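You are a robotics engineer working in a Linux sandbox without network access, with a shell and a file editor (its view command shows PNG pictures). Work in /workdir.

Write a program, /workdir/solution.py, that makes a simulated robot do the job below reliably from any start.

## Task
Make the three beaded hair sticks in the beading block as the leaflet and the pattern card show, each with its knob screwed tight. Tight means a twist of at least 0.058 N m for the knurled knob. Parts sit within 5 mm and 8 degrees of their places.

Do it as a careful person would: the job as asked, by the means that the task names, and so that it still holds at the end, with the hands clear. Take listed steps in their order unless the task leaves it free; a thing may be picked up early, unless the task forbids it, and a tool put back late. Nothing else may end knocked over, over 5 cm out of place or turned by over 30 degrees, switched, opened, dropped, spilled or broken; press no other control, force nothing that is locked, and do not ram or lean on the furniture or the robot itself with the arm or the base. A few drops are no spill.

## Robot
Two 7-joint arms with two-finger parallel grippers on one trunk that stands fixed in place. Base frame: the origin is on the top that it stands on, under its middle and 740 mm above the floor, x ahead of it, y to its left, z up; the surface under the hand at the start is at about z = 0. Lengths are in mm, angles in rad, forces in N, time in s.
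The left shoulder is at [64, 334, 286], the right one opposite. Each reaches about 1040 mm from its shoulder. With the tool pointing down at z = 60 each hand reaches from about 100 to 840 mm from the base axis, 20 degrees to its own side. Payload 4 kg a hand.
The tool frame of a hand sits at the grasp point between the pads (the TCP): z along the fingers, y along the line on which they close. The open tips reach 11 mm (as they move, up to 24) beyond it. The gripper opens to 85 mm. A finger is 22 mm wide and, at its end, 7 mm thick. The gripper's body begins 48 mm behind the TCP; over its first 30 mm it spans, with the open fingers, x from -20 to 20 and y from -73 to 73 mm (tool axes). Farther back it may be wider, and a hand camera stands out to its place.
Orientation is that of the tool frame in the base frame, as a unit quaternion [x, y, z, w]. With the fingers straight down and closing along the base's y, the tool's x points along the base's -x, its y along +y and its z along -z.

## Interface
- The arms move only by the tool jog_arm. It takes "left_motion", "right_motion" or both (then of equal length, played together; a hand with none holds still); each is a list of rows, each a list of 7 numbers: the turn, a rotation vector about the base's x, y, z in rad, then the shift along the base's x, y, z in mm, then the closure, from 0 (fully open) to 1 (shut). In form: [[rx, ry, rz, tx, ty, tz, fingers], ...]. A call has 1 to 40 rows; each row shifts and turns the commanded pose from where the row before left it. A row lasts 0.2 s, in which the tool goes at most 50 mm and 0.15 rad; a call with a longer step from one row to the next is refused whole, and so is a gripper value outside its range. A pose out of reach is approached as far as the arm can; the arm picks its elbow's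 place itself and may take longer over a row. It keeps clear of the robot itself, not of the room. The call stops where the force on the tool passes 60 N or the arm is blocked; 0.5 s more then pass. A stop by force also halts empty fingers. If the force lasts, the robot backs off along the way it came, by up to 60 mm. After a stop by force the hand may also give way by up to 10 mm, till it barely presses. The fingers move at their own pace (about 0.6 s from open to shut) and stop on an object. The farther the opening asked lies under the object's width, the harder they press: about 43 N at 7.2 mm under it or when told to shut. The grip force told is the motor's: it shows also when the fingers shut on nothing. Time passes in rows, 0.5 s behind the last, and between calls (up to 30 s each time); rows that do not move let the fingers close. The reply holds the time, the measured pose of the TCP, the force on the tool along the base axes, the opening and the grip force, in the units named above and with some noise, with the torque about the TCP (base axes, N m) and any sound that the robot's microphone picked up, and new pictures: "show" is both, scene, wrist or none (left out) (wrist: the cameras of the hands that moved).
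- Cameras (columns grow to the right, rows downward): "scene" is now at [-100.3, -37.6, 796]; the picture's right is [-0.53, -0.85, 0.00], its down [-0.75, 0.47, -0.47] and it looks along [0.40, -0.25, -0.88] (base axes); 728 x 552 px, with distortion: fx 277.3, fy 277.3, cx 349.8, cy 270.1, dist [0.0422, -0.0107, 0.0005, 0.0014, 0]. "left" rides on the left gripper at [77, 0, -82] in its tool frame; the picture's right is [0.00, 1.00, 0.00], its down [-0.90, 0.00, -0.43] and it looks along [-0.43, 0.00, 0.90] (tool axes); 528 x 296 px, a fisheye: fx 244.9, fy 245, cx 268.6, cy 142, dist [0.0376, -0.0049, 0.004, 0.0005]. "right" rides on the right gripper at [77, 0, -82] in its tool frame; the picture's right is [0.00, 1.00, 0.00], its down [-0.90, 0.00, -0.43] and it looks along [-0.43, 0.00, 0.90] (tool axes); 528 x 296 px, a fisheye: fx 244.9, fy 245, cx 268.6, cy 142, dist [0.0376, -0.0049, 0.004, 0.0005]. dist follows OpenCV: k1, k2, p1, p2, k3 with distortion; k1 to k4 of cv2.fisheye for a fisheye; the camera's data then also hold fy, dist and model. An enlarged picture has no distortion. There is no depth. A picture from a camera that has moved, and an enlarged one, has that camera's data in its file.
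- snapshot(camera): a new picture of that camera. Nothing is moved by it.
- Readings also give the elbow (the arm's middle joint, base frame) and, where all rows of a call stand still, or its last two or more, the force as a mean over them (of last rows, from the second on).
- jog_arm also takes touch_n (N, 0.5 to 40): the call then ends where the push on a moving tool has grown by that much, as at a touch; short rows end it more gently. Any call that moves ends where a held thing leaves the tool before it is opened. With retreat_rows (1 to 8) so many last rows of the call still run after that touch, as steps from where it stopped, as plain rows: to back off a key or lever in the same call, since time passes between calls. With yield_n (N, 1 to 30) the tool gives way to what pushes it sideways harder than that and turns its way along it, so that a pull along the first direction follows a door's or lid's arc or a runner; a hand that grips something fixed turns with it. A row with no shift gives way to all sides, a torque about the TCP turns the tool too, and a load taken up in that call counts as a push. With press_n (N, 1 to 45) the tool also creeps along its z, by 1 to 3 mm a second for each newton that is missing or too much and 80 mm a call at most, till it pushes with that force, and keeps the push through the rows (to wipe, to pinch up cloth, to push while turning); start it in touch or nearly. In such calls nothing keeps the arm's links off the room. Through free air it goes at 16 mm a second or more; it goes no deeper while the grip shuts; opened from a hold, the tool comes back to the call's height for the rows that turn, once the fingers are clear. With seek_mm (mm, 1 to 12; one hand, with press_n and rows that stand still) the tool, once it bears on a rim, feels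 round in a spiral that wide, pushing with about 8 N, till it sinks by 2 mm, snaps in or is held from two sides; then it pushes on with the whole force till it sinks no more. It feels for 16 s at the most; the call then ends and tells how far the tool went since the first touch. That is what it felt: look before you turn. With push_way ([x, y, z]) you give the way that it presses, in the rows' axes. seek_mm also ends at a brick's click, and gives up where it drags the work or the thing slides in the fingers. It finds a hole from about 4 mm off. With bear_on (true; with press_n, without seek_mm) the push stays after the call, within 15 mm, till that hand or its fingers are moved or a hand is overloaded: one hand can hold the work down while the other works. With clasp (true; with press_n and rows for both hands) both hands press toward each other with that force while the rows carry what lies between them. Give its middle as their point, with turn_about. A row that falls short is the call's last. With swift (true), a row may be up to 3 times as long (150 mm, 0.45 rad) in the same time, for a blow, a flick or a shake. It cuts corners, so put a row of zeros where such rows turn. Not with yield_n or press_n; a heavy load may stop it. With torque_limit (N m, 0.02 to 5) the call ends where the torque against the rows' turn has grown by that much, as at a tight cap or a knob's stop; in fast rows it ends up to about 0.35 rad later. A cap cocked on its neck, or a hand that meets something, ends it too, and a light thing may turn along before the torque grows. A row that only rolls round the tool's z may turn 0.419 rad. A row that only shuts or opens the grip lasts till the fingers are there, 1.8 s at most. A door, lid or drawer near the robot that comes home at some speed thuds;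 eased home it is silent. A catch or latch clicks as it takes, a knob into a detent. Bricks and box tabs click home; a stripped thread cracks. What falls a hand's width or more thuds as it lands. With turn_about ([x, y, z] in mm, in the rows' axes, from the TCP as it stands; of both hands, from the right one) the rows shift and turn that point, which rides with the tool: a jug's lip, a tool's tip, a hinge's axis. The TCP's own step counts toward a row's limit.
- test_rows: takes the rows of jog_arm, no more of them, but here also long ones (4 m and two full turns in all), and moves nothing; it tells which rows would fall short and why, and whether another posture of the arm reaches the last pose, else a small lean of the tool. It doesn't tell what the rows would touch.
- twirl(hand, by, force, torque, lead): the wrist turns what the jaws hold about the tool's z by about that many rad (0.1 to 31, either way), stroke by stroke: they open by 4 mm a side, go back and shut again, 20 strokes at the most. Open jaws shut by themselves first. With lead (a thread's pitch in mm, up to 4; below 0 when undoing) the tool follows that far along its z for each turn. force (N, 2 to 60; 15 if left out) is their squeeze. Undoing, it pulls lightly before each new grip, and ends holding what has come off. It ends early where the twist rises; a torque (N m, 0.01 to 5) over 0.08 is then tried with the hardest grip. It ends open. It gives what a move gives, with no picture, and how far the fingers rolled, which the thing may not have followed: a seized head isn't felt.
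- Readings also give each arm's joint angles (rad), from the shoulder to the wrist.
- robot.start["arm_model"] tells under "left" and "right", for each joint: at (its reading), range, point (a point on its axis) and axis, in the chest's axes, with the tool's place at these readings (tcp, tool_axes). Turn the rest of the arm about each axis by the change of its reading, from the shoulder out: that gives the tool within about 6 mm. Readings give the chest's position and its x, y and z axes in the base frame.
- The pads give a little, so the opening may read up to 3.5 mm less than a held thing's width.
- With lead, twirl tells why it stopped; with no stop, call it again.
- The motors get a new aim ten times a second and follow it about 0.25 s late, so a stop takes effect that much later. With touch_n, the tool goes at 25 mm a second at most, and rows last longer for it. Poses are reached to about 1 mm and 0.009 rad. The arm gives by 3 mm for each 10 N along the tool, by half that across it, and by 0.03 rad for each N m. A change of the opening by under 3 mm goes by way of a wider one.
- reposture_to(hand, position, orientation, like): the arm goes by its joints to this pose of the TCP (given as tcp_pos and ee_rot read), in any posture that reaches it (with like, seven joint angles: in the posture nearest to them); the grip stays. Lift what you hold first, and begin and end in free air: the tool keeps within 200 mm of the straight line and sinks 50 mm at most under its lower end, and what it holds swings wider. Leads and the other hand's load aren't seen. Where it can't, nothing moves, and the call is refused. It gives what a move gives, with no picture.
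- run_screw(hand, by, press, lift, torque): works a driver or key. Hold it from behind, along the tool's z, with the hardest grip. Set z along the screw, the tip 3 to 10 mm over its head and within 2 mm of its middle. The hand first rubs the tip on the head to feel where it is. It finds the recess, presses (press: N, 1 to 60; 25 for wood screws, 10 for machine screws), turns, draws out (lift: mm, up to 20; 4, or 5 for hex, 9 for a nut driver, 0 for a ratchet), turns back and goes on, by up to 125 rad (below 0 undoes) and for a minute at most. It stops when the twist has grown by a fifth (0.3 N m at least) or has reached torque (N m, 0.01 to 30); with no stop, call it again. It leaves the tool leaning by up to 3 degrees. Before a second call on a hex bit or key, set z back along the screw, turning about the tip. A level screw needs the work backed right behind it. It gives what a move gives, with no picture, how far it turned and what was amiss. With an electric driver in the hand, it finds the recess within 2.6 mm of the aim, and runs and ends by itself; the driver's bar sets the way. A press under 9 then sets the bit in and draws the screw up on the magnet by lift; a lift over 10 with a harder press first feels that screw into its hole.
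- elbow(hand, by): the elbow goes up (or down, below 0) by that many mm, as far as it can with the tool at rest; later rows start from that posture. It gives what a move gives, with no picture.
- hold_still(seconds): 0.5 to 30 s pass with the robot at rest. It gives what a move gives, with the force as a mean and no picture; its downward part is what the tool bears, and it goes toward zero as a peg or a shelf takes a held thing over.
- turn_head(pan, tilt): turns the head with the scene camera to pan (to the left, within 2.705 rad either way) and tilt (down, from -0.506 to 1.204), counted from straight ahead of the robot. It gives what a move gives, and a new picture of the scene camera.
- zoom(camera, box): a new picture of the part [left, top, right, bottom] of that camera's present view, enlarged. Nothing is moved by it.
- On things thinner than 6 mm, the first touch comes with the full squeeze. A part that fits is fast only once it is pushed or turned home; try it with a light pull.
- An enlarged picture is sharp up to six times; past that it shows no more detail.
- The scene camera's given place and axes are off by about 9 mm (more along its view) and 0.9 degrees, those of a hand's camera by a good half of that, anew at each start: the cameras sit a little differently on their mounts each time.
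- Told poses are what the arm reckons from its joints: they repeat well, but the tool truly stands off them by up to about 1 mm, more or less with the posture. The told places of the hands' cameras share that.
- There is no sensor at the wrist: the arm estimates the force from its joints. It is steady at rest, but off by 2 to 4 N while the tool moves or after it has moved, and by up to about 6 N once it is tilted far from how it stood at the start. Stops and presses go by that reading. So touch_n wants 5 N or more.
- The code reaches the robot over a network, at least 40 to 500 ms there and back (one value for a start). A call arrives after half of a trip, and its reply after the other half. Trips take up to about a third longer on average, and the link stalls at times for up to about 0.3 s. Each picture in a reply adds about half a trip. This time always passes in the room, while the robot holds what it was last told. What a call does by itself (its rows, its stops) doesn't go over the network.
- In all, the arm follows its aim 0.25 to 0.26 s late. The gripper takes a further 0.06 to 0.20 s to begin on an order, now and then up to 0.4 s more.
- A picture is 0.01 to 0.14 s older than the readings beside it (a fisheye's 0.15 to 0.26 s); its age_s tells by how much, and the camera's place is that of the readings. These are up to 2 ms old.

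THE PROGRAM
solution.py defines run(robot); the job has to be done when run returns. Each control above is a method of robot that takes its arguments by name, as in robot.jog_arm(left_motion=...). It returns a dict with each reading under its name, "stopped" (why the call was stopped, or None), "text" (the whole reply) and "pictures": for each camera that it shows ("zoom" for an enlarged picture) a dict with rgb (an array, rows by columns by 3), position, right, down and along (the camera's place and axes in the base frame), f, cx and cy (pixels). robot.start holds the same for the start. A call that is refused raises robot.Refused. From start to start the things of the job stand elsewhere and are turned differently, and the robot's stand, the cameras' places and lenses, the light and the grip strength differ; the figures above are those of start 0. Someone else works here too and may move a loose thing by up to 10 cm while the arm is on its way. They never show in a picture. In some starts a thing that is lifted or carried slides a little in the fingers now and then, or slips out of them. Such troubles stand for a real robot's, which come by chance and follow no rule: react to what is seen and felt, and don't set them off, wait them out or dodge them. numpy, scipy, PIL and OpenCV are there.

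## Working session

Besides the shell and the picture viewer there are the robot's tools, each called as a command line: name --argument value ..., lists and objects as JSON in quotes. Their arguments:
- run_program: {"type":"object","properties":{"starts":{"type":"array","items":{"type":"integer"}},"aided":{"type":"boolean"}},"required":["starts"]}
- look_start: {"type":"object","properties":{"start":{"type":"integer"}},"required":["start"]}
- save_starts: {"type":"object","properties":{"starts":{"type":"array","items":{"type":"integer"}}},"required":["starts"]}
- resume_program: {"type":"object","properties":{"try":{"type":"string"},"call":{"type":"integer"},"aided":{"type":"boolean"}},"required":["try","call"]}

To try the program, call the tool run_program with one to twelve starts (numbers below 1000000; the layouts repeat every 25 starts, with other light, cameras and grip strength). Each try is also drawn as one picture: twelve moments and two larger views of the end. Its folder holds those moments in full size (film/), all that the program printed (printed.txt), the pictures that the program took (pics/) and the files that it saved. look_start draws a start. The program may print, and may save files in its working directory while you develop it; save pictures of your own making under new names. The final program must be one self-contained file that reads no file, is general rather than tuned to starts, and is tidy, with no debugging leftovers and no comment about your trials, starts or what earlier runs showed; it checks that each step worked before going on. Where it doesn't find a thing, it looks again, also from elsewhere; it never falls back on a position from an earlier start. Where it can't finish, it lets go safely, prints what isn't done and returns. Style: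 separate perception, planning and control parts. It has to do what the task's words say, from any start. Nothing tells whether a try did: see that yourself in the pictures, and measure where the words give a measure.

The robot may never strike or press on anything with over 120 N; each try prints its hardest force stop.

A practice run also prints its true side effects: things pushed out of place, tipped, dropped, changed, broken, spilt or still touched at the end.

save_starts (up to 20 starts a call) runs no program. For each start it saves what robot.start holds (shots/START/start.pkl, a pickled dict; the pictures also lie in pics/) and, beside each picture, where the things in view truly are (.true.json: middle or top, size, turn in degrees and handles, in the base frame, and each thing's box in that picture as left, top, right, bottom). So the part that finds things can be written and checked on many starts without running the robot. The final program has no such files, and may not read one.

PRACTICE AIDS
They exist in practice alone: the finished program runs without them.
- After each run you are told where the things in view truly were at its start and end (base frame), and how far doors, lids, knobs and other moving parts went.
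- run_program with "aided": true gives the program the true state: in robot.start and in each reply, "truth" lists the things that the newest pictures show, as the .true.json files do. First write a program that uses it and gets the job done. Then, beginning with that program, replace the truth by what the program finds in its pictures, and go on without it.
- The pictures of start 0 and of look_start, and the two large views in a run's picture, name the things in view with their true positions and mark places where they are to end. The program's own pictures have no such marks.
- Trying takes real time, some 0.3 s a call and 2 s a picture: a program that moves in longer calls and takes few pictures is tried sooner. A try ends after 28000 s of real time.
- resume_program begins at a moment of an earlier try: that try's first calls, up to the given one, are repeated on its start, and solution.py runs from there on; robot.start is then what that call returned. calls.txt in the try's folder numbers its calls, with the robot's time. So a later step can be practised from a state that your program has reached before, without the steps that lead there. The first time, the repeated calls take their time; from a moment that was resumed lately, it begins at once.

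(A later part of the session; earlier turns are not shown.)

```bash
cd /workdir; cat dev/src/30_control.py dev/src/40_survey.py
```

```text
# ======================================================================================
# Control
# ======================================================================================

class Blocked(Trouble):
    """The robot will not go a planned way."""


class Hand:
    """One arm with its gripper and its camera."""
    WIDEST = 85.0

    def __init__(self, robot, side):
        self.robot, self.side = robot, side
        self.arm = Arm(robot.start, side)
        self.closure = 0.0
        self.load = None
        self._read(robot.start)
        self.aim = self.pose
        self.seat = np.eye(4)
        self.lens = robot.start["pictures"][side]
        self.mount = inverse(self.pose) @ Camera(self.lens, self.seat).told

    def _read(self, reply):
        self.pose = np.eye(4)
        self.pose[:3, :3] = Rotation.from_quat(reply[f"{self.side}_ee_rot"]).as_matrix()
        self.pose[:3, 3] = reply[f"{self.side}_tcp_pos"]
        self.joints = np.array(reply[f"{self.side}_joint angles"])
        self.opening = reply[f"{self.side}_opening"]
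        self.settled = False
        return reply["stopped"]

    def solids(self):
        """The arm as it stands, for the other one to keep clear of."""
        solids = [self.arm.column(), *self.arm.links(self.joints), *hand_boxes(self.pose, self.opening)]
        if self.load is not None:
            solids.append(Box(self.pose @ self.load.pose, self.load.half, self.load.pad))
        return solids

    # ---- Moving ----

    def rows_to(self, goals, step, turn=0.14):
        poses = [self.aim]
        for goal in goals:
            poses += between(poses[-1], goal, step, turn)
        return [[*turn, *shift, self.closure] for shift, turn in map(step_between, poses, poses[1:])]

    def jog(self, rows, **options):
        """Play rows, and give the reason if they were stopped."""
        rows = np.array(rows, float)
        stopped = self._read(self.robot.jog_arm(**{f"{self.side}_motion": rows.tolist()}, **options))
        self.closure, passed = rows[-1, 6], [self.aim]
        for row in rows:
            passed.append(moved(passed[-1], row[3:6], row[:3]))
        self.aim = passed[-1]
        shift, turn = step_between(self.aim, self.pose)
        if stopped or norm(shift) > 2.5 or norm(turn) > 0.03:
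            self.aim = self.pose
        return stopped

    def glide(self, *goals, step=45.0):
        """Straight through free air."""
        rows = self.rows_to(goals, step)
        for first in range(0, len(rows), 40):
            if stopped := self.jog(rows[first:first + 40]):
                raise Trouble(f"the {self.side} hand was stopped: {stopped}")
        if norm(self.pose[:3, 3] - goals[-1][:3, 3]) > 5:
            raise Blocked(f"the {self.side} hand fell short")

    def line_up(self, goal):
        """Straight to a pose, and once more by what is still missing."""
        self.glide(goal, step=20)
        missing = goal[:3, 3] - self.pose[:3, 3]
        if norm(missing[:2]) > 0.45:
            self.glide(moved(self.aim, 0.8 * at_height(missing, 0)))

    def feel_to(self, goal, step, force):
        """Straight on until the tool touches something; give how much of the way is left."""
        start = self.aim
        way = goal[:3, 3] - start[:3, 3]
        stopped = self.jog(self.rows_to([goal], max(step, norm(way) / 39)), touch_n=force)
        left = (goal[:3, 3] - self.pose[:3, 3]) @ unit(way)
        if stopped and "row's line" in stopped:
            self.aim = moved(goal, -left * unit(way))
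        self.check_load()
        return left

    def can_go(self, way):
        rows = np.array(self.rows_to(way, 1000, 3)).tolist()
        return "short" not in self.robot.test_rows(**{f"{self.side}_motion": rows})["text"]

    def swing(self, joints, goal=None, splits=3):
        """By the joints to a posture.  With a load the robot may refuse a long swing, and take it in halves."""
        goal = self.arm.place(joints)[2][0] if goal is None else goal
        try:
            stopped = self._read(self.robot.reposture_to(
                hand=self.side, position=goal[:3, 3].tolist(), like=joints.tolist(),
                orientation=Rotation.from_matrix(goal[:3, :3]).as_quat().tolist()))
        except self.robot.Refused as refusal:
            if self.load is None or not splits:
                raise Blocked(f"the {self.side} arm finds no way: {refusal}") from refusal
            self.swing((self.joints + joints) / 2, splits=splits - 1)
            self.swing(joints, goal, splits - 1)
            return
        self.aim = self.pose if stopped else goal
        if stopped:
            raise Trouble(f"the {self.side} hand was stopped: {stopped}")

    # ---- Gripping ----

    def closure_for(self, opening):
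        return 1 - min(opening, self.WIDEST) / self.WIDEST

    def open_to(self, opening):
        if abs(self.closure_for(opening) - self.closure) * self.WIDEST > 0.5:
            self.jog([[0, 0, 0, 0, 0, 0, self.closure_for(opening)]])
        self.load = None

    def grip(self, least, most):
        """Shut the fingers, and tell whether they stopped on something of that width."""
        self.jog([[0, 0, 0, 0, 0, 0, 1]])
        return least - 3.5 < self.opening < most + 1.5

    def check_load(self):
        if self.load is not None and self.opening < 3:
            self.load = None
            raise Trouble(f"something slipped out of the {self.side} hand")

    def twirl(self, **arguments):
        """Turn what is between the fingers stroke by stroke, and give the reason if that ended early."""
        stopped = self._read(self.robot.twirl(hand=self.side, **arguments))
        self.aim, self.closure = self.pose, self.closure_for(self.opening)
        return stopped

    def wait(self):
        self._read(self.robot.hold_still(seconds=0.5))

    # ---- Looking ----

    def _picture(self, control, name, **arguments):
        if not self.settled:
            time.sleep(0.35)
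            self.settled = True
        return View(control(camera=self.side, **arguments)["pictures"][name], self.seat)

    def look(self):
        return self._picture(self.robot.snapshot, self.side)

    def enlarge(self, centre, side):
        size = np.array(self.lens["rgb"].shape[1::-1])
        side = int(np.clip(side, size[0] / 6, size[1]))
        corner = np.clip(np.subtract(centre, side / 2), 0, size - side).astype(int)
        return self._picture(self.robot.zoom, "zoom", box=[*corner.tolist(), *(corner + side).tolist()])

    def close_up(self, points, margin):
        """An enlarged view of the points, with a margin in mm around them."""
        camera = Camera(self.lens, self.seat, self.pose @ self.mount)
        points = np.atleast_2d(points)
        pixels, spare = camera.project(points), margin * np.array([[camera.scale(point)] for point in points])
        low, high = (pixels - spare).min(0), (pixels + spare).max(0)
        return self.enlarge((low + high) / 2, max(high - low))

    def scan(self):
        """The wide view, and its upper middle enlarged in two halves."""
        height, width = self.lens["rgb"].shape[:2]
        return [self.look(), *(self.enlarge((width * part, 0), 0.64 * height) for part in (0.34, 0.66))]

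    def pose_in(self, view):
        """The tool's pose at the time of a picture."""
        return view.told @ inverse(self.mount)


class Station:
    """The robot at its bench: it takes either hand along planned ways, clear of all that is known."""

    def __init__(self, robot):
        self.robot = robot
        self.left, self.right = Hand(robot, "left"), Hand(robot, "right")
        self.bench = None
        self.shunned = []

    def planner(self, hand, but=None):
        """A planner for which all is in the way but one thing."""
        bench, other = self.bench, self.left if hand is self.right else self.right
        behind = carry(inverse(bench.block), self.left.arm.shoulder)[1] + 120
        walls = [Box.spanning(bench.block, (-1500, behind, 0), (1500, 1500, 2000)),
                 Box.spanning(bench.block, (bench.SPAN[0][1] + 10, -1500, 0), (1500, 1500, 2000))]
        solids = [*bench.obstacles(but), *HEAD_STAND, *walls, hand.arm.column(), *other.solids()]
        floors = [bench.table()]
        if bench.mat:
            is_beside = isinstance(but, Part) and bench.mat.inside(but.place) < -but.shape.radius - 1
            (solids if is_beside else floors).append(bench.mat.box)
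        return Planner(hand.arm, hand.joints, solids, floors)

    def shun(self, plan):
        """Keep from trying the like of a plan that has just failed."""
        self.shunned.append(plan.way[-1])

    def is_shunned(self, plan):
        steps = (step_between(pose, plan.way[-1]) for pose in self.shunned)
        return any(norm(shift) < 25 and norm(turn) < 0.3 for shift, turn in steps)

    def reach(self, hand, plans, stage=0, but=None):
        """Take a hand to that stage of the first plan which the robot accepts, and give the plan."""
        for plan in itertools.islice(itertools.filterfalse(self.is_shunned, plans), 8):
            try:
                self._enter(hand, plan, stage, but)
                return plan
            except Blocked:
                hand.check_load()
        raise Blocked(f"the {hand.side} hand has no way to where it is needed")

    def _enter(self, hand, plan, stage, but):
        opening = hand.opening if hand.load else max(hand.opening, plan.opening)
        first = stage
        if not self.planner(hand, but).is_straight_on(hand.aim, plan.way[stage], plan.joints[stage], opening, hand.load):
            route = self.planner(hand).route(plan.joints[0], hand.opening, hand.load)
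            if route is None:
                raise Blocked("no route")
            for joints in route[:-1]:
                hand.swing(joints)
            hand.swing(route[-1], plan.way[0])
            first = 1
        if plan.way[first:] and not hand.can_go(plan.way[first:]):
            raise Blocked("out of reach")
        if hand.load is None:
            hand.open_to(plan.opening)
        if first <= stage:
            hand.glide(*plan.way[first:stage + 1])
        hand.check_load()

    def go_to(self, hand, *stations, opening=Hand.WIDEST):
        """Take a hand to one of some stations, each given as for Bench.pose; tell whether it got there."""
        poses = [self.bench.pose(*station) for station in stations]
        if any(np.allclose(pose, hand.aim, atol=0.01) for pose in poses):
            return True
        try:
            self.reach(hand, plans_to(self.planner(hand), poses, opening))
        except Blocked:
            return False
        return True


# ======================================================================================
# The job
# ======================================================================================

class Survey:
    """Looks the bench over.  Its stations are tool poses about the block: x, y, z, facing, lean."""
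    BOARD_STATIONS = [(370, -90, 340, -90, -20), (190, -90, 340, -90, -20), (10, -90, 340, -90, -20)]
    TABLE_STATIONS = [(20, -150, 330, -90), (370, -150, 330, -90), (370, 20, 330, 90), (20, 20, 330, 90)]
    STICK_STATION = (-130, 10, 330, 0)
    HOLE_STATIONS = {"right": [(10, 0, 200, 90), (0, 0, 130, 90), (20, 0, 150, 0), (10, -10, 130, -80),
                               (20, -30, 200, -80)],
                     "left": [(-60, 10, 190, -55), (-60, 10, 170, 0, 20), (-40, 0, 130, 0, 45), (-30, 10, 150, 55, 10)]}
    SHIFTS = [(0, 0, 0), (60, -30, 20), (-50, -50, 40)]
    REST = {"left": [(-380, 290, 430, 0), (-450, 250, 450, 0)],
            "right": [(90, -150, 200, -90, -35), (120, -150, 240, -90, -30)]}

    def __init__(self, station):
        self.station = station
        self.left, self.right = station.left, station.right
        self.shifts = itertools.cycle(self.SHIFTS)

    @property
    def bench(self):
        return self.station.bench

    def visit(self, hand, stations, shift=(0, 0, 0)):
        """Go to each station that can be reached, and pause there."""
        for station in stations:
            if self.station.go_to(hand, (*np.add(station[:3], shift), *station[3:])):
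                yield station

    def rest(self, hand):
        if not self.station.go_to(hand, *self.REST[hand.side], opening=60):
            raise Trouble(f"the {hand.side} hand cannot get out of the way")

    def run(self):
        """Find everything, and read the pattern."""
        self.station.bench = bench = Bench(self.find_block())
        for hand in (self.left, self.right):
            hand.glide(moved(hand.aim, np.clip(380 - hand.aim[2, 3], 0, 80) * UP))
        self.rest(self.left)
        board_views = self.find_boards()
        views = [view for _ in self.visit(self.right, self.TABLE_STATIONS) for view in self.right.scan()]
        wide_views = [view for view in board_views + views if view.fisheye]
        bench.block = self.calibrate(self.right, wide_views, doubt=20)
        if len(boards := find_boards(board_views)) == 2:
            bench.boards = boards
        holes = carry(bench.block, HOLES if numbered_forwards(wide_views, bench.block) else HOLES[::-1])
        bench.stacks = [Stack(at_height(hole, BLOCK_SIZE[2]), wanted)
                        for hole, wanted in zip(holes, self.read_card(board_views))]
        self.rest(self.right)
        stick_views = [self.left.look() for _ in self.visit(self.left, [self.STICK_STATION])]
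        self.calibrate(self.left, stick_views, doubt=0.7)
        self.note_sticks(stick_views + views)
        bench.cradle = [stick.cradle() for stick in bench.sticks]
        self.note_parts(views)

    def find_block(self):
        robot, ahead = self.station.robot, (400, -100)
        pictures = itertools.chain(
            robot.start["pictures"].values(),
            (robot.turn_head(pan=pan, tilt=tilt)["pictures"]["scene"] for tilt in (1.1, 0.8) for pan in (-0.8, -0.2, 0.4)))
        for picture in pictures:
            if (block := find_block(View(picture, np.eye(4)), ahead, 650)) is not None:
                return block
        raise Trouble("the beading block is not to be seen")

    def find_boards(self):
        views = []
        for shift in self.SHIFTS:
            views += [self.right.look() for _ in self.visit(self.right, self.BOARD_STATIONS[::-1], shift)]
            self.bench.boards = find_boards(views)
            if len(self.bench.boards) == 2:
                return views
        raise Trouble("the leaflet and the pattern card are not both to be seen")

    def read_card(self, views):
        for shift in [*self.SHIFTS, None]:
            if pattern := find_pattern(views, self.bench.boards):
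                return pattern
            if shift:
                views = [view for _ in self.visit(self.right, self.BOARD_STATIONS, shift) for view in self.right.scan()]
        raise Trouble("the pattern card cannot be read")

    def calibrate(self, hand, far_views, doubt):
        """Find how the hand's camera sits, from the block's holes; give the block's frame."""
        bench, views = self.bench, []
        if doubt > 1 and (block := find_block(far_views[-1], bench.block[:3, 3], 170)) is not None:
            bench.block = block
        for shift in self.SHIFTS:
            views += [hand.look() for _ in self.visit(hand, self.HOLE_STATIONS[hand.side], np.multiply(shift, 0.4))]
            if (block := calibrate(far_views + views, bench.block, doubt)) is not None:
                return block
        raise Trouble(f"the {hand.side} camera does not make out the block's holes")

    def note_sticks(self, views):
        bench, views = self.bench, [view for view in views if view.fisheye]
        solids = [board.box() for board in bench.boards] + [box for stack in bench.stacks for box in stack.solids()]
        bench.sticks = []
        for view in views:
            if len(bench.sticks) < sum(not stack.standing for stack in bench.stacks):
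                bench.sticks += [stick for stick in spot_sticks(view, views, bench.area(2), solids)
                                 if not any(map(stick.is_near, bench.sticks))]

    def hiding_things(self):
        return [*self.bench.tall_things(), *HEAD_STAND, self.left.arm.column(), self.right.arm.column()]

    def note_parts(self, views):
        bench = self.bench
        bench.mat = bench.mat or find_mat([view for view in views if view.fisheye], bench.area(1.5))
        parts = spot_parts(views, bench.area(1.5), self.hiding_things(), bench.mat)
        bench.parts = [part for part in parts if part.votes > 1 or part.is_sure]

    def note_parts_around(self, views, place, reach):
        area = grid(frame(at_height(place, 0)), (-reach, reach), (-reach, reach), 1.5)
        self.bench.note(part for part in spot_parts(views, area, self.hiding_things(), self.bench.mat)
                        if part.is_sure or part.votes > 1)

    def search(self):
        """Look the whole table over again, from other places each time."""
        shift = next(self.shifts)
        views = [view for _ in self.visit(self.right, self.TABLE_STATIONS, shift) for view in self.right.scan()]
        self.note_sticks(views)
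        self.note_parts(views)
```

```bash
cd /workdir; cat dev/src/41_job.py dev/src/42_build.py dev/src/43_run.py
```

```text
def persist(station, step, tries):
    """Do a step, and again in other ways for as long as it runs into trouble."""
    station.shunned.clear()
    for attempt in range(1, tries + 1):
        try:
            return step()
        except Trouble as trouble:
            if attempt == tries:
                raise
            print(f"trying again: {trouble}")
            for hand in (station.left, station.right):
                if hand.load is not None:
                    hand.wait()
                    hand.load = hand.load if hand.opening > 3 else None
    return None


def pick_up(station, hand, plan, widths, load):
    """From the near stage of a plan: go in, grip, and come out again.  Gives the thing's pose in the tool."""
    hover, near, grip = plan.way
    try:
        short = hand.feel_to(grip, 5, 8)
        if short > 2.5:
            short = hand.feel_to(grip, 2, 6)
        if short > 2.5:
            station.shun(plan)
            raise Trouble("something is in the way of the fingers")
        if not hand.grip(*widths):
            hand.open_to(plan.opening)
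            raise Trouble("the fingers did not shut on what they went for")
        off = carry(inverse(hand.pose), grip[:3, 3]) * (1, 0, 1)
        hand.load = load
        return moved(plan.held, off)
    finally:
        hand.glide(near, hover, step=30)


class Sticks:
    """The left hand's work: it takes a stick by the collar and stands it in a hole."""

    def __init__(self, station, survey):
        self.station, self.survey, self.hand = station, survey, station.left
        self.held = self.taken_from = None

    def stand(self, stack):
        if self.hand.load is None:
            self.take(stack)
        self.insert(stack)

    def choose(self):
        """The middle stick first, which makes room for the hand; then the one by the right arm."""
        bench = self.station.bench
        if not bench.sticks:
            self.survey.rest(self.hand)
            self.survey.search()
            self.survey.rest(self.station.right)
        if not bench.sticks:
            raise Trouble("no stick is to be seen")
        row = sorted(bench.sticks, key=lambda stick: apart(stick.pose[:3, 3], self.station.right.arm.shoulder))
        return row[1 if len(row) > 2 else 0]

    def take(self, stack):
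        station, hand, stick = self.station, self.hand, self.choose()
        inserting = station.planner(hand, stick)

        @functools.lru_cache(maxsize=None)
        def standing_cost(lean):
            held = frame((-5, 0, 16), (0, 1, 0), (math.cos(lean), 0, math.sin(lean)))
            return next((plan.cost for plan in standing_plans(inserting, stack.hole, held)), None)

        def plans(rise=0.0):
            return stick_grasp_plans(station.planner(hand, stick), moved(stick.pose, rise * UP), standing_cost)

        views = []
        for stage, rise in enumerate((max(20 - stick.pose[2, 3], 0), 0)):
            station.reach(hand, plans(rise), stage, stick)
            views.append(hand.close_up(carry(stick.pose, [(0, 0, POINT * (1 - 0.6 * stage)), (0, 0, TIP)]), 15))
            if (pose := measure_stick(stick, views)) is None:
                station.bench.sticks.remove(stick)
                raise Trouble("the stick is not where it was")
            stick.pose, stick.seen_from = pose, views[-1].eye
        plan = station.reach(hand, plans(), 1, stick)
        try:
            self.held = pick_up(station, hand, plan, (2 * COLLAR, 2 * COLLAR), stick_box(plan.held))
        finally:
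            if hand.load is not None:
                station.bench.sticks.remove(stick)
                self.taken_from = stick.pose

    def insert(self, stack):
        station, hand = self.station, self.hand
        self.survey.rest(station.right)
        for nudge in [(0, 0, 0), (0, 0, 0), (3, 0, 0), (-3, 0, 0), (0, 3, 0), (0, -3, 0)]:
            station.reach(hand, standing_plans(station.planner(hand), stack.hole, self.held), 1)
            self.measure()
            plan = station.reach(hand, standing_plans(station.planner(hand), stack.hole + nudge, self.held), 1)
            _, above, seated, *away = plan.way
            try:
                left = hand.feel_to(moved(seated, 10 * UP), 3.5, 10) + 10
                if left < HOLE_DEPTH - 15:
                    left = hand.feel_to(seated, 1.5, 10)
                if left < 7:
                    hand.open_to(plan.opening)
                    stack.standing = True
                    hand.glide(*away, step=25)
                    return
            finally:
                if not stack.standing:
                    hand.glide(above, step=20)
        raise Trouble("the stick does not go into its hole")

    def measure(self):
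        """Find how the stick sits in the fingers, from the hand's own camera and from the side."""
        hand = self.hand
        own = hand.look()
        ends = carry(hand.pose @ self.held, [(0, 0, POINT), (0, 0, TIP)])
        fit = measure_held_stick(self.held, hand.pose_in(own), [own, self.station.right.close_up(ends, 25)])
        if fit.quality > 0.25:
            self.held, hand.load = fit.pose, stick_box(fit.pose)

    def put_back(self):
        grip = moved(self.taken_from @ inverse(self.held), UP)
        plan = self.station.planner(self.hand, None).plan(approach(grip)[:2], STICK_OPENING)
        self.station.reach(self.hand, filter(None, [plan]), 1)
        self.hand.feel_to(grip, 3, 8)
        self.hand.open_to(STICK_OPENING)
        self.hand.glide(plan.way[0])


class Picker:
    """A hand's work on the table: it takes a bead or a knob, or stands it on a free spot."""

    def __init__(self, station, survey, hand):
        self.station, self.survey, self.hand = station, survey, hand
        self.colour = self.held = None

    @property
    def shape(self):
        return KIT[self.colour]

    def examine(self, part, plan, views):
        """Add a close view of a part, and bring its pose up to date."""
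        bench, wanted = self.station.bench, part.colour
        views.append(self.hand.close_up(part.place, 25))
        found = measure_part(part, views, bench.mat)
        if found is None:
            bench.parts.remove(part)
            self.hand.glide(plan.way[0])
            self.survey.note_parts_around([self.hand.look(), self.hand.close_up(part.place, 125)], part.place, 140)
            if any(apart(other.place, part.place) < 8 for other in bench.parts):
                self.station.shun(plan)
            raise Trouble(f"the {wanted} part is not where it was")
        part.colour, part.fit = found
        part.place = part.fit.place
        self.survey.note_parts_around(views[-1:], part.place, 60)
        if part.colour != wanted:
            raise Trouble(f"the part is {part.colour}, not {wanted}")

    def take(self, part):
        station, hand, views = self.station, self.hand, []
        plan = station.reach(hand, look_plans(station.planner(hand, part), part.place, 28.0), 0, part)
        for _ in range(2):
            self.examine(part, plan, views)
            plan = station.reach(hand, grasp_plans(station.planner(hand, part), part.fit), 1, part)
        shape, centre = part.shape, plan.held[:3, 3]
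        load = Box.rod(centre - UP, centre + UP, shape.radius)
        try:
            self.held = pick_up(station, hand, plan, (min(shape.width, plan.opening - 12), plan.opening - 7), load)
            self.colour = part.colour
        finally:
            if hand.load is not None:
                station.bench.parts.remove(part)

    def put_down(self):
        station, hand = self.station, self.hand
        if hand.load is None:
            return
        planner = station.planner(hand)
        spots = free_spots(station.bench, planner, station.right.arm, hand.pose[:3, 3])
        lean = standing_lean(self.shape, self.held)
        if lean is None:
            lean = math.atan2(hand.pose[2, 0], -hand.pose[2, 2])
        plan = station.reach(hand, laying_plans(planner, spots, self.shape, self.held, lean, hand.opening + 12), 1)
        try:
            hand.feel_to(plan.way[2], 2, 6)
            hand.open_to(plan.opening)
            station.bench.parts.append(Part(self.colour, carry(hand.pose, self.held[:3, 3]), votes=100))
        finally:
            hand.glide(plan.way[0], step=25)


class Supply:
    """Gets a bead or a knob into the right hand so that it stands upright in the fingers.

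    A part that lies, leans or can be taken only at a slant is first stood on a free spot;
    the left hand does that for one which the right hand cannot get at.
    """

    def __init__(self, station, survey):
        self.station, self.survey = station, survey
        self.picker, self.helper = Picker(station, survey, station.right), Picker(station, survey, station.left)

    def fetch(self, colour):
        for _ in range(5):
            self.helper.put_down()
            self.survey.rest(self.helper.hand)
            self.picker.put_down()
            part = self.choose(colour)
            try:
                self.picker.take(part)
            except Blocked:
                self.picker.put_down()
                self.survey.rest(self.picker.hand)
                self.helper.take(self.choose(colour))
                continue
            if is_upright(part.fit.pose) and abs(self.picker.held[2, 2]) > 0.995:
                return
        raise Trouble(f"a {colour} part will not stand upright")

    def choose(self, colour):
        bench = self.station.bench
        if all(part.colour != colour for part in bench.parts):
            self.survey.search()
        same = [part for part in bench.parts if alike(part.colour, colour) and (part.colour == colour or not part.fit)]
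        if not same:
            raise Trouble(f"no {colour} part is to be seen")
        return max(same, key=lambda part: (part.colour == colour, part.votes))


class Threading:
    """The right hand's work on a stick: it brings a bead or a knob down the pin."""
    NUDGES = [(0, 0), (0, 0), (1.1, 0), (-1.1, 0), (0, 0), (0, 1.1), (0, -1.1)]

    def __init__(self, station, survey, supply):
        self.station, self.survey, self.supply = station, survey, supply
        self.picker, self.hand = supply.picker, station.right

    def come_over(self, stack, stage):
        shape, station = self.picker.shape, self.station
        plans = threading_plans(station.planner(self.hand, stack), station.bench, stack, shape,
                                self.picker.held, shape.width + 8)
        return station.reach(self.hand, plans, stage, stack)

    def sight(self, stack, facing):
        """Bring the held part's pose up to date, and give the pin's tip, both from one picture."""
        hand, picker, shape = self.hand, self.picker, self.picker.shape
        for rise in (CLEARANCE, CLEARANCE + 10):
            hand.glide(over_pin(shape, picker.held, facing, stack.tip - 4 * heading(facing), rise))
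            view = hand.close_up([stack.tip, carry(hand.pose, picker.held[:3, 3])], 12)
            fit = measure_held(shape, picker.held, hand.pose_in(view), view)
            if fit.quality > 0.3:
                picker.held = fit.pose
            if abs(picker.held[2, 2]) < math.cos(0.3):
                raise Trouble(f"the {picker.colour} part sits askew in the fingers")
            if (tip := measure_tip(view, stack.hole, stack.bare)) is not None:
                return tip
        raise Trouble("the pin's tip is not to be seen")

    def put_on(self, stack, plan, enough):
        """Get the held part onto the pin: `enough` mm lower than where it would rest on the tip.

        Such a rest on the tip shows how high the part really sits in the fingers.
        """
        hand, picker, shape = self.hand, self.picker, self.picker.shape
        facing, has_touched = azimuth(plan.way[1][:3, 0]), False

        def sunk(pose):
            return stack.tip[2] + shape.height / 2 - carry(pose, picker.held[:3, 3])[2]

        depth = sunk(plan.way[2])
        try:
            for nudge in self.NUDGES:
                tip = self.sight(stack, facing) + carry(frame((0, 0, 0), heading(facing)), (*nudge, 0))
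                hand.line_up(over_pin(shape, picker.held, facing, tip, 5))
                bottom = moved(hand.aim, -(depth + 5) * UP)
                hand.feel_to(bottom, 1.0 if shape is KNOB else 2.2, 6)
                if sunk(hand.pose) > enough:
                    if shape is not KNOB and depth - sunk(hand.pose) > 8:
                        hand.feel_to(bottom, 2.2, 8)
                    return
                if sunk(hand.pose) < 0 or not has_touched:
                    picker.held = moved(picker.held, sunk(hand.pose) * hand.pose[2, :3])
                has_touched = True
                hand.glide(moved(hand.aim, 12 * UP))
            raise Trouble(f"the {picker.colour} part does not go onto the pin")
        except Trouble:
            self.station.shun(plan)
            self.rise(plan)
            raise

    def rise(self, plan, stage=0):
        self.hand.glide(moved(self.hand.aim, (plan.way[stage][2, 3] - self.hand.aim[2, 3]) * UP), step=25)

    def add_bead(self, stack):
        colour = stack.wanted[stack.beads]
        self.supply.fetch(colour)
        plan = self.come_over(stack, 0)
        self.put_on(stack, plan, enough=6)
        self.hand.open_to(plan.opening)
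        stack.beads += 1
        self.rise(plan)
        if not self.is_on_top(stack, colour) and self.is_left_over(colour):
            stack.beads -= 1
            raise Trouble(f"the {colour} bead is not on its stick")

    def is_on_top(self, stack, colour):
        shape = KIT[colour]
        floor = stack.tip[2] - stack.bare - (0 if shape is KNOB else shape.height)
        view = self.hand.close_up(at_height(stack.hole, floor + shape.height / 2), 20)
        return is_shown(locate(shape, upright_poses(shape, stack.hole, floor), [view], 8), colour, view)

    def is_left_over(self, colour):
        """Whether the table holds more beads of a colour than it did without this one."""
        def count():
            return sum(part.colour == colour and part.is_sure for part in self.station.bench.parts)

        before = count()
        self.survey.search()
        return count() > before


class Screwing:
    """Both hands' work: the left holds the stick, which would spin in its hole, and the right turns the knob."""
    ROLL, ROWS, STROKES = 0.41, 12, 8
    TWIST = 1.55 * TIGHT
    LOOSE, LIGHT = KNOB.width + 5, KNOB.width - 2.4

    def __init__(self, station, survey, threading):
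        self.station, self.survey, self.threading = station, survey, threading
        self.picker, self.turner, self.holder = threading.picker, station.right, station.left

    def add_knob(self, stack):
        station = self.station
        if not stack.capped and (self.turner.load is None or self.picker.shape is not KNOB):
            self.threading.supply.fetch("brass")
        self.survey.rest(self.turner)
        behind = azimuth(station.bench.block[:3, 1]) + deg(15)
        hold = station.reach(self.holder, holding_plans(station.planner(self.holder, stack), stack, behind), 1, stack)
        try:
            if self.holder.feel_to(hold.way[2], 5, 10) > 5:
                station.shun(hold)
                raise Trouble("something is in the way of the left hand")
            self.screw_on(stack, hold)
        finally:
            self.holder.open_to(hold.opening)
            self.survey.rest(self.turner)
            self.holder.glide(hold.way[1], hold.way[0], step=25)

    def screw_on(self, stack, hold):
        plan = self.threading.come_over(stack, 0)
        try:
            if stack.capped:
                self.hold(hold)
            else:
                self.start(stack, plan, hold)
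            self.run_down(stack)
            self.tighten()
        finally:
            if stack.capped:
                self.turner.open_to(plan.opening)
            self.threading.rise(plan)
        stack.capped = stack.tight = self.threading.is_on_top(stack, "brass")
        if not stack.tight:
            raise Trouble("the knob is not on its stick")

    def hold(self, plan):
        if not self.holder.grip(7, 7):
            self.station.shun(plan)
            raise Trouble("the left hand has no hold of the stick")

    def start(self, stack, plan, hold):
        """Put the knob on while the stick can still give way; then right the stick, hold it and turn once."""
        hand = self.turner
        self.threading.put_on(stack, plan, enough=1.8)
        hand.glide(moved(hand.aim, at_height(stack.hole - carry(hand.pose, self.picker.held[:3, 3]), 0)), step=1.5)
        self.hold(hold)
        stack.capped = True
        axis, stroke = frame(carry(hand.aim, self.picker.held[:3, 3])), self.ROLL * self.ROWS
        hand.glide(*(moved(axis, -self.lead(turn) * UP, -turn * UP) @ inverse(axis) @ hand.aim
                     for turn in np.arange(0.13, max(hand.joints[6] + stroke / 2, 1), 0.13)))

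    @staticmethod
    def lead(turn):
        return turn / (2 * math.pi) * THREAD_PITCH

    def run_down(self, stack):
        """Spin the knob down its thread with a grip so light that it slips once the knob is seated."""
        hand = self.turner
        hand.open_to(self.LOOSE)
        height = stack.tip[2] - stack.bare + finger_reach(KNOB.width) + 4.5
        hand.line_up(tool_pose(at_height(stack.hole, height), azimuth(hand.aim[:3, 0])))
        loose, light, lead = hand.closure_for(self.LOOSE), hand.closure_for(self.LIGHT), self.lead(self.ROLL)
        stroke = ([[0, 0, self.ROLL, 0, 0, lead, loose]] * self.ROWS + [[0, 0, 0, 0, 0, 0, light]]
                  + [[0, 0, -self.ROLL, 0, 0, -lead, light]] * self.ROWS + [[0, 0, 0, 0, 0, 0, loose]])
        for _ in range(self.STROKES):
            if stopped := hand.jog(stroke):
                raise Trouble(f"the right hand was stopped: {stopped}")

    def tighten(self):
        for _ in range(6):
            if "twist" in (self.turner.twirl(by=4, force=25, torque=self.TWIST, lead=THREAD_PITCH) or ""):
                return
        raise Trouble("the knob does not get tight")


class Job:
    """The leaflet's steps in their order: the sticks, the beads layer by layer, then the knobs."""

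    def __init__(self, robot):
        self.station = station = Station(robot)
        self.survey = Survey(station)
        self.sticks, self.supply = Sticks(station, self.survey), Supply(station, self.survey)
        self.threading = Threading(station, self.survey, self.supply)
        self.screwing = Screwing(station, self.survey, self.threading)

    @property
    def stacks(self):
        return self.station.bench.stacks if self.station.bench else []

    def build(self):
        station = self.station
        persist(station, self.survey.run, 2)
        for stack in sorted(self.stacks, key=lambda stack: -apart(stack.hole, station.left.arm.shoulder)):
            persist(station, functools.partial(self.sticks.stand, stack), 6)
        for _ in range(BEADS_PER_STICK):
            for stack in self.stacks:
                persist(station, functools.partial(self.threading.add_bead, stack), 8)
        for stack in self.stacks:
            persist(station, functools.partial(self.screwing.add_knob, stack), 8)

    def clear_away(self):
        """Lay down what the hands still hold, and take them away from the work."""
        station = self.station
        has_sticks = all(stack.standing for stack in self.stacks)
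        for hand, lay_down in ((station.left, self.supply.helper.put_down if has_sticks else self.sticks.put_back),
                               (station.right, self.supply.picker.put_down)):
            try:
                if hand.load is not None:
                    persist(station, lay_down, 2)
                if station.bench:
                    self.survey.rest(hand)
            except (Trouble, station.robot.Refused) as trouble:
                print(f"the {hand.side} hand stays where it is: {trouble}")

    def report(self):
        if not self.stacks:
            print("not done: none of the sticks is begun")
        for number, stack in enumerate(self.stacks, 1):
            undone = stack.undone()
            print(f"stick {number} is not done: {', '.join(undone)}" if undone else f"stick {number} is done")


def run(robot):
    job = Job(robot)
    try:
        job.build()
    except (Trouble, robot.Refused) as trouble:
        print(f"giving up: {trouble}")
    job.clear_away()
    job.report()
```

```bash
cd /workdir; cat dev/w_log.py dev/w_stop.py dev/lib.py dev/mk.sh; ls runs | tail -30; ls runs/023_start0 | head; ls runs/023_start0/pics | wc -l
```

```text
# ---------------- DEV WRAPPER ----------------
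import pickle, traceback, sys, builtins
np.set_printoptions(precision=1, suppress=True, linewidth=200)
_LOG = []
def log(*a):
    with open("log.txt", "a") as f:
        builtins.print(*a, file=f)
def print(*a):
    builtins.print(*a); log("PRINT", *a)
def _uv(P):
    P = np.array(P, float); return np.round([(P[0] - P[1]) * .5 ** .5, (P[0] + P[1]) * .5 ** .5, P[2]], 1)
class Proxy:
    def __init__(self, robot):
        self._r, self.start, self.Refused, self.n, self.cpu, self.truth, self.t = robot, robot.start, robot.Refused, 0, time.process_time(), None, 0
    def __getattr__(self, name):
        f = getattr(self._r, name)
        def call(**k):
            think = time.process_time() - self.cpu
            fr = sys._getframe(1); chain = []
            while fr and len(chain) < 9:
                if fr.f_code.co_name not in ("call", "<genexpr>", "<listcomp>", "<module>", "jog", "_picture", "enlarge", "_enter", "swing", "can_go"): chain.append(fr.f_code.co_name)
                fr = fr.f_back
            chain = "<".join(chain[:chain.index("persist")] if "persist" in chain else chain)
            side = k.get("hand") or k.get("camera") or ("left" if "left_motion" in k else "right")
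            brief = {a: (len(b) if a.endswith("motion") else b) for a, b in k.items() if a not in ("position", "orientation", "like", "hand", "camera")}
            try:
                r = f(**k)
            except self.Refused as e:
                log("   REFUSED", name, side, chain, _uv(k["position"]) if "position" in k else "", np.round(k.get("like", []), 2).tolist(), e); self.cpu = time.process_time(); raise
            self.n += 1; self.t = r.get("t", self.t)
            if r.get("truth"): self.truth = r["truth"]
            s = f"{self.n:4d} t={self.t:6.1f} cpu={think:4.1f} {name[:5]} {side[0]} {list(brief.values())}"
            if f"{side}_tcp_pos" in r and name != "test_rows":
                s += f" {_uv(r[side + '_tcp_pos'])} o={r[side + '_opening']} F={np.array(r[side + '_ft_force'])}"
                if name == "reposture_to": s += f" q={np.round(r[side + '_joint angles'], 2).tolist()} dq={np.abs(np.array(r[side + '_joint angles']) - k['like']).max():.2f}"
            if name == "test_rows" and "short" in r["text"]: s += " " + r["text"][:200]
            if r.get("stopped"): s += " STOP " + r["stopped"][:60]
            for line in r["text"].split("\n"):
                if "sound" in line.lower() or "rolled" in line: s += " | " + line[:100]
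            log(s, chain); self.cpu = time.process_time()
            return r
        return call
def state_of(job):
    st = job.station; b = st.bench
    def part(p): return (p.colour, p.place.tolist(), p.votes)
    return dict(block=b.block.tolist(), stacks=[(s.hole.tolist(), s.wanted, s.standing, s.beads, s.capped, s.tight) for s in b.stacks],
                boards=[(x.pose.tolist(), int(x.width)) for x in b.boards],
                mat=b.mat and b.mat.pose.tolist(),
                parts=[part(p) for p in b.parts], sticks=[(s.pose.tolist(), s.seen_from.tolist()) for s in b.sticks],
                cradle=[(c.pose.tolist(), c.half.tolist(), c.pad) for c in b.cradle],
                seats=[st.left.seat.tolist(), st.right.seat.tolist()], joints=[st.left.joints.tolist(), st.right.joints.tolist()],
                openings=[st.left.opening, st.right.opening], call=st.robot.n)
def bench_of(d):
    A = np.array
    return Bench(A(d["block"]), [Stack(A(s[0]), tuple(s[1]), *s[2:]) for s in d["stacks"]], [Board(A(x[0]), x[1]) for x in d["boards"]],
                 Mat(A(d["mat"])) if d["mat"] and len(d["mat"]) == 4 else None, [Part(c, A(p), v) for c, p, v in d["parts"]],
                 [Stick(A(p), A(e)) for p, e in d["sticks"]], [Box(A(p), h, pad) for p, h, pad in d["cradle"]])
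def save_state(job):
    import json
    if job.station.bench is not None:
        with open("states.jsonl", "a") as f: f.write(json.dumps(state_of(job)) + "\n")
def traced(name, show):
    f = globals()[name]
    def g(*a, **k):
        r = f(*a, **k)
        try: log("      *", name, show(r, *a, **k))
        except Exception as e: log("      *", name, "??", e)
        return r
    globals()[name] = g
def _true(P, name=""):
    T = [t for t in (JOB.station.robot.truth or []) if name in t["name"]]
    if not T: return ""
    t = min(T, key=lambda t: norm(np.array(t["centre"]) - P))
    return f"TRUE {t['name']} {_uv(t['centre'])} tilt {t.get('tilt')} yaw {t.get('yaw')}"
def _fit(f): return f"q={f.quality:.2f} at={_uv(f.place)} axis={np.round(f.pose[:3, 2], 2).tolist()}"
def _held(f): return f"q={f.quality:.2f} at={f.place} axis={np.round(f.pose[:3, 2], 3).tolist()}"
traced("measure_part", lambda r, p, *a: (p.colour, _uv(p.place), r and (r[0], _fit(r[1])), _true(p.place)))
traced("measure_held", lambda r, s, e, *a: (e[:3, 3], _held(r), _uv(carry(a[0], r.place)), _true(carry(a[0], r.place))))
traced("measure_held_stick", lambda r, e, *a: (e[:3, 3], np.round(e[:3, 2], 3).tolist(), _held(r), _uv(carry(a[0] @ r.pose, (0, 0, -22))), _true(carry(a[0], r.place), "stick")))
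traced("measure_tip", lambda r, v, h, b: None if r is None else (_uv(r), _uv(r - h), _true(h, "stick")))
traced("measure_stick", lambda r, s, *a: (_uv(s.pose[:3, 3]), None if r is None else (_uv(r[:3, 3]), np.round(r[:3, 2], 3).tolist()), _true(s.pose[:3, 3], "stick")))
traced("is_shown", lambda r, f, c, v: (r, c, round(float(sweep(f.shape, f.pose, v, 1).quality), 2), colour_at(v, f.place, 6), _uv(f.place), _true(f.place)))
traced("calibrate", lambda r, v, h, d: (len(v), None if r is None else [_uv(x).tolist() for x in carry(r, HOLES)], v and v[0].seat[:3, 3]))
_persist = persist
def persist(station, step, tries):
    log("==== STEP", getattr(step, "func", step).__name__, [_uv(a.hole) for a in getattr(step, "args", [])], "t", station.robot.t)
    r = _persist(station, step, tries)
    save_state(JOB)
    STEPS.append(1)
    if len(STEPS) == STOP_AFTER: raise Trouble("dev stop")
    return r
STEPS, STOP_AFTER = [], 0
_Job = Job
def Job(robot):
    global JOB
    JOB = _Job(robot); return JOB
_run = run
def guarded(f, robot):
    try: f(Proxy(robot))
    except Exception:
        log(traceback.format_exc()); builtins.print(traceback.format_exc()[-700:])
def run(robot): guarded(_run, robot)
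STOP_AFTER = 7
import glob, json, pickle, os, time, sys
src=''.join(open(f).read() for f in sorted(glob.glob('/workdir/dev/src/*.py')))
exec(compile(src,'sol','exec'))
np.set_printoptions(precision=2,suppress=True,linewidth=200)
K2=.5**.5
def W(u,v,z): return np.array([(u+v)*K2,(v-u)*K2,z])
def uv(P):
    P=np.array(P,float); return np.stack([(P[...,0]-P[...,1])*K2,(P[...,0]+P[...,1])*K2,P[...,2]],-1)
def pic(f):
    f=f[:-4] if f.endswith('.png') else f
    d=json.load(open(f+'.json')); d['rgb']=cv2.imread(f+'.png')[...,::-1].copy(); return d
def view(f,seat=None):
    v=View(pic(f),np.eye(4) if seat is None else seat); v.name=f.split('/')[-1]; return v
SEAT0=moved(np.eye(4),(-1.7,-2.33,3.49),np.array([-.26,-.46,-.32])/100)
def img(v): return np.clip(v.rgb[...,::-1]*255,0,255).astype(np.uint8).copy()
def draw(im,v,fit,col=(0,0,255),s=1):
    m,sp,w=fit.shape.edges(fit.pose,v.eye)
    for a,b in zip(v.project(m-sp/2),v.project(m+sp/2)):
        cv2.line(im,tuple((((a+.5)*s-.5)*16).astype(int)),tuple((((b+.5)*s-.5)*16).astype(int)),col,1,cv2.LINE_AA,4)
    return im
def crop(im,v,P,mm=16,out=300):
    c=v.project(P); h=mm*v.scale(np.array(P,float)); k=out/(2*h)
    return cv2.warpAffine(im,np.array([[k,0,out/2-k*c[0]],[0,k,out/2-k*c[1]]]),(out,out),flags=cv2.INTER_CUBIC)
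def show(v,fits,P=None,mm=16,out=300,text=''):
    P=fits[0].place if P is None else P
    o=crop(img(v),v,P,mm,out); c=v.project(P); k=out/(2*mm*v.scale(np.array(P,float)))
    for fit,col in zip(fits,[(0,0,255),(255,0,0),(0,200,0)]):
        m,sp,w=fit.shape.edges(fit.pose,v.eye)
        for a,b in zip(v.project(m-sp/3),v.project(m+sp/3)):
            cv2.line(o,tuple((((a-c)*k+out/2)*16).astype(int)),tuple((((b-c)*k+out/2)*16).astype(int)),col,1,cv2.LINE_AA,4)
    cv2.putText(o,text,(3,13),0,.42,(0,0,0),3); cv2.putText(o,text,(3,13),0,.42,(255,255,255),1)
    return o
def sheet(ims,cols=6,f='/workdir/dev/m.png'):
    H=max(i.shape[0] for i in ims); Wd=max(i.shape[1] for i in ims)
    ims=[np.pad(i,((0,H-i.shape[0]),(0,Wd-i.shape[1]),(0,0))) for i in ims]; ims+=[ims[0]*0]*(-len(ims)%cols)
    cv2.imwrite(f,np.vstack([np.hstack(ims[k:k+cols]) for k in range(0,len(ims),cols)]))
def to8(rgb): return np.clip(rgb[...,::-1]*255,0,255).astype(np.uint8).copy()
def truths(s):
    out={}
    for f in glob.glob(f'/workdir/shots/{s}/pics/*.true.json'):
        for t in json.load(open(f))['things']: out[tuple(t['centre'])]=t
    return list(out.values())
def data(s):
    F=sorted(glob.glob(f'/workdir/runs/019_start{s}/pics/*.png')); c=pickle.load(open(f'/workdir/dev/cal{s}.pkl','rb')); seat=c['seat']
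    return [view(f,seat['s' if i in(2,3) else 'l' if i==0 or i>=26 else 'r']) for i,f in enumerate(F)],c['hr']
_w=open('/workdir/dev/w_log.py').read(); exec(_w[_w.index('def bench_of'):_w.index('def save_state')])
def states(run): return [json.loads(l) for l in open(f'/workdir/runs/{run}/states.jsonl')]
def survey_views(run):
    seats={'left':np.eye(4),'right':np.eye(4)}; out=[]; side='right'
    for f in sorted(glob.glob(f'/workdir/runs/{run}/pics/*.png'))[3:]:
        k=f[:-4].split('_')[-1]; side=side if k=='zoom' else k
        out.append(view(f,seats[side])); out[-1].side=side
    R=[v for v in out if v.side=='right']; L=[v for v in out if v.side=='left']
    wide=[v for v in R[:15] if v.fisheye]; b=calibrate(wide+R[15:20],find_block(wide[-1],W(430,-40,0),170),20)
    if L: calibrate(L[:5],b,.7)
    return dict(board=R[:3],table=R[3:15],calr=R[15:20],stick=L[:1],call=L[1:5],seats=seats,block=b)
exec(open('/workdir/dev/start0.py').read())
SURVEYS={**{s:f'021_start{s}' for s in range(4)},**{s:f'022_start{s}' for s in range(4,12)}}
#!/bin/bash
cd /workdir; cat "$@" > solution.py
016_start0
017_start0
018_start1
018_start12
018_start14
018_start16
018_start17
018_start6
019_start12
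019_start16
019_start17
019_start6
020_start0
021_start0
021_start1
021_start2
021_start3
022_start10
022_start11
022_start4
022_start5
022_start6
022_start7
022_start8
022_start9
023_start0
023_start2
023_start6
023_start9
024_start9
calls.txt
film
film.png
log.txt
pics
printed.txt
solution.py
states.jsonl
130
```

```bash
cd /workdir; cat dev/mock.py
```

```text
exec(open('/workdir/dev/lib.py').read())
import types, traceback
time.sleep=lambda s:None
class Refused(Exception): pass
class MockRobot:
    Refused=Refused
    def __init__(s):
        s.start=dict(START0); s.arm={k:Arm(START0,k) for k in('left','right')}; s.fine={k:Arm(START0,k) for k in('left','right')}
        for a in s.fine.values(): a.SWIVELS=np.arange(-1.5,1.5,.02)[:,None]
        s.q={k:np.array(START0['arm_model'][k]['at']) for k in s.arm}; s.pose={k:s.arm[k].place(s.q[k])[2][0] for k in s.arm}; s.open={k:85. for k in s.arm}; s.t=0; s.notes=[]
        s.start.update(s.reply()); s.start['pictures']={k:pic(f'/workdir/start0/pics/000_{k}') for k in s.arm}
        for k in s.arm:
            c=s.pose[k]@frame((77,0,-82),(0,1,0),(-.43,0,.9)); s.start['pictures'][k].update(position=c[:3,3],right=c[:3,0],along=c[:3,2])
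    def reply(s):
        r={'stopped':None,'t':s.t}
        for k in s.arm: r.update({k+'_ee_rot':Rotation.from_matrix(s.pose[k][:3,:3]).as_quat(),k+'_tcp_pos':s.pose[k][:3,3].copy(),k+'_joint angles':s.q[k].copy(),k+'_opening':s.open[k]})
        return r
    def follow(s,k,rows):
        p,q,P=s.pose[k],s.q[k],[]
        for r in rows:
            g=moved(p,r[3:6],r[:3]); P+=between(p,g,40,.3); p=g
        a=s.fine[k]; J=a.postures(np.array(P)); ok=True
        for i in range(len(P)):
            c=J[:,i]; d=np.sum((c-q)**2,1)+1e3*(a.slack(c).min(1)<0); q2=c[np.argmin(d)]; ok&=d.min()<4; q=q2
        return p,q,ok
    def jog_arm(s,left_motion=None,right_motion=None,**o):
        k='left' if left_motion else 'right'; rows=np.array(left_motion or right_motion); assert len(rows)<=40
        assert norm(rows[:,3:6],axis=1).max()<=50 and (norm(rows[:,:3],axis=1).max()<=.15 or np.abs(rows[:,:2]).max()<1e-6)
        s.pose[k],s.q[k],ok=s.follow(k,rows); s.open[k]=85*(1-rows[-1,6]) if rows[-1,6]<1 else s.width[k]; s.t+=.2*len(rows)+.8
        if not ok: s.notes.append('jog limit '+k)
        return s.reply()
    def test_rows(s,left_motion=None,right_motion=None):
        return {'text':'ok' if s.follow('left' if left_motion else 'right',np.array(left_motion or right_motion))[2] else 'short'}
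    def reposture_to(s,hand,position,orientation,like):
        s.t+=1.5+3*np.abs(np.array(like)-s.q[hand]).max(); s.q[hand]=np.array(like); p=np.eye(4); p[:3,:3]=Rotation.from_quat(orientation).as_matrix(); p[:3,3]=position; s.pose[hand]=p; return s.reply()
    def hold_still(s,seconds): return s.reply()
    def twirl(s,**k): s.open['right']=21; return {**s.reply(),'stopped':'twist'}
    width={'left':12,'right':14}
def load_bench(s):
    d=pickle.load(open(f'/workdir/dev/bench{s}.pkl','rb'))
    b=Bench(d['block'],[Stack(*x) for x in d['stacks']],[Board(*x) for x in d['boards']],Mat(d['mat']),[Part(*x) for x in d['parts'] if x[2]>2 or (x[0]=='brass' and x[2]>1)],[Stick(*x) for x in d['sticks']])
    b.cradle=[x.cradle() for x in b.sticks]; return b
TRUE={}
def true_fit(part,mat):
    if part not in TRUE:
        z=MAT_HEIGHT*(mat.inside(part.place)>0); sh=part.shape; rng=np.random.default_rng(int(part.place[0]*10))
        lying=rng.random()<LYING and part.votes<100
        TRUE[part]=Fit(sh,frame(at_height(part.place,z+sh.width/2),UP,heading(rng.random()*6.28)) if lying else frame(at_height(part.place,z+sh.height/2),heading(rng.random()*6.28)),1,1)
    return TRUE[part]
LYING=0
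def measure_part(part,views,mat): return part.colour,true_fit(part,mat)
def measure_stick(st,views): return frame(W(191.5,min((-32,-80,-128),key=lambda v:abs(v-uv(st.pose[:3,3])[1])),20),UP,W(1,0,0))
def measure_held(shape,e,tool,view): return Fit(shape,e,1,1)
def measure_held_stick(e,tool,views): return Fit(STICK,e,1,1)
def measure_tip(view,hole,bare): return at_height(hole,tip_height(hole))+(3,-3,0)
Hand._picture=lambda s,*a,**k: types.SimpleNamespace(told=s.pose@s.mount,eye=(s.pose@s.mount)[:3,3])
Hand.enlarge=lambda s,*a: s._picture()
Hand.look=lambda s: s._picture()
Survey.note_parts_around=lambda *a:None
Threading.is_on_top=lambda *a:True
def _grip(s,least,most): s.robot.width[s.side]=most; s.jog([[0,0,0,0,0,0,1]]); return True
Hand.grip=_grip
_reach=Station.reach; TRACE=[]
def reach(s,hand,plans,stage=0,but=None):
    t=time.time(); t0=s.robot.t; who=sys._getframe(1).f_code.co_name
    try: p=_reach(s,hand,plans,stage,but)
    except Blocked: TRACE.append(f'{who}:BLOCKED[{time.time()-t:.1f}]'); raise
    e=p.way[-1] if who!='insert' else p.way[2]; pl=s.planner(hand,but)
    lean=math.degrees(math.atan2(e[2,0],-e[2,2])); face=math.degrees(wrap(azimuth(e[:3,0]*math.cos(deg(lean))+e[:3,2]*math.sin(deg(lean)))-azimuth(s.bench.block[:3,0])))
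    TRACE.append(f'{who}:f{face:.0f} l{lean:.0f} c{p.cost:.0f} g{pl.hand_gap(e,p.opening):.0f} z{e[2,3]:.0f} {s.robot.t-t0:.0f}s'+(f' [cpu{time.time()-t:.1f}]' if time.time()-t>1.5 else ''))
    return p
Station.reach=reach
_persist=persist
def persist(station,step,tries):
    TRACE.clear(); name=getattr(step,'func',step).__name__; st=getattr(step,'args',[None])[0]; t0=station.robot.t; tag=''
    if name in('add_bead','add_knob'):
        c=st.wanted[st.beads] if name=='add_bead' else 'brass'; p=max([p for p in station.bench.parts if p.colour==c],key=lambda p:p.votes); tag=f'{c}@{uv(p.place)[:2].round().astype(int).tolist()}'
    try: return _persist(station,step,tries)
    finally:
        if VERBOSE or any('BLOCKED' in x for x in TRACE) or station.robot.notes: print(f'  {name} {st and round(uv(st.hole)[0])} {tag} {station.robot.t-t0:.0f}s |',' | '.join(TRACE),set(station.robot.notes) or '')
        station.robot.notes.clear()
VERBOSE=True
def simulate(b):
    robot=MockRobot(); job=Job(robot); job.station.bench=b
    def run():
        for h in(job.station.left,job.station.right): h.glide(moved(h.aim,40*UP)); job.survey.rest(h)
        list(job.survey.visit(job.station.left,Survey.HOLE_STATIONS['left'][-1:]))
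    job.survey.run=run
    try: job.build()
    except Trouble as e: print('GAVE UP',e)
    job.clear_away(); return job
if __name__=='__main__':
    VERBOSE=sys.argv[1]=='v'
    for s in map(int,sys.argv[2:]):
        t=time.time(); print('== layout',s); job=simulate(load_bench(s)); print('   sim',round(job.station.robot.t),'cpu',round(time.time()-t))
```

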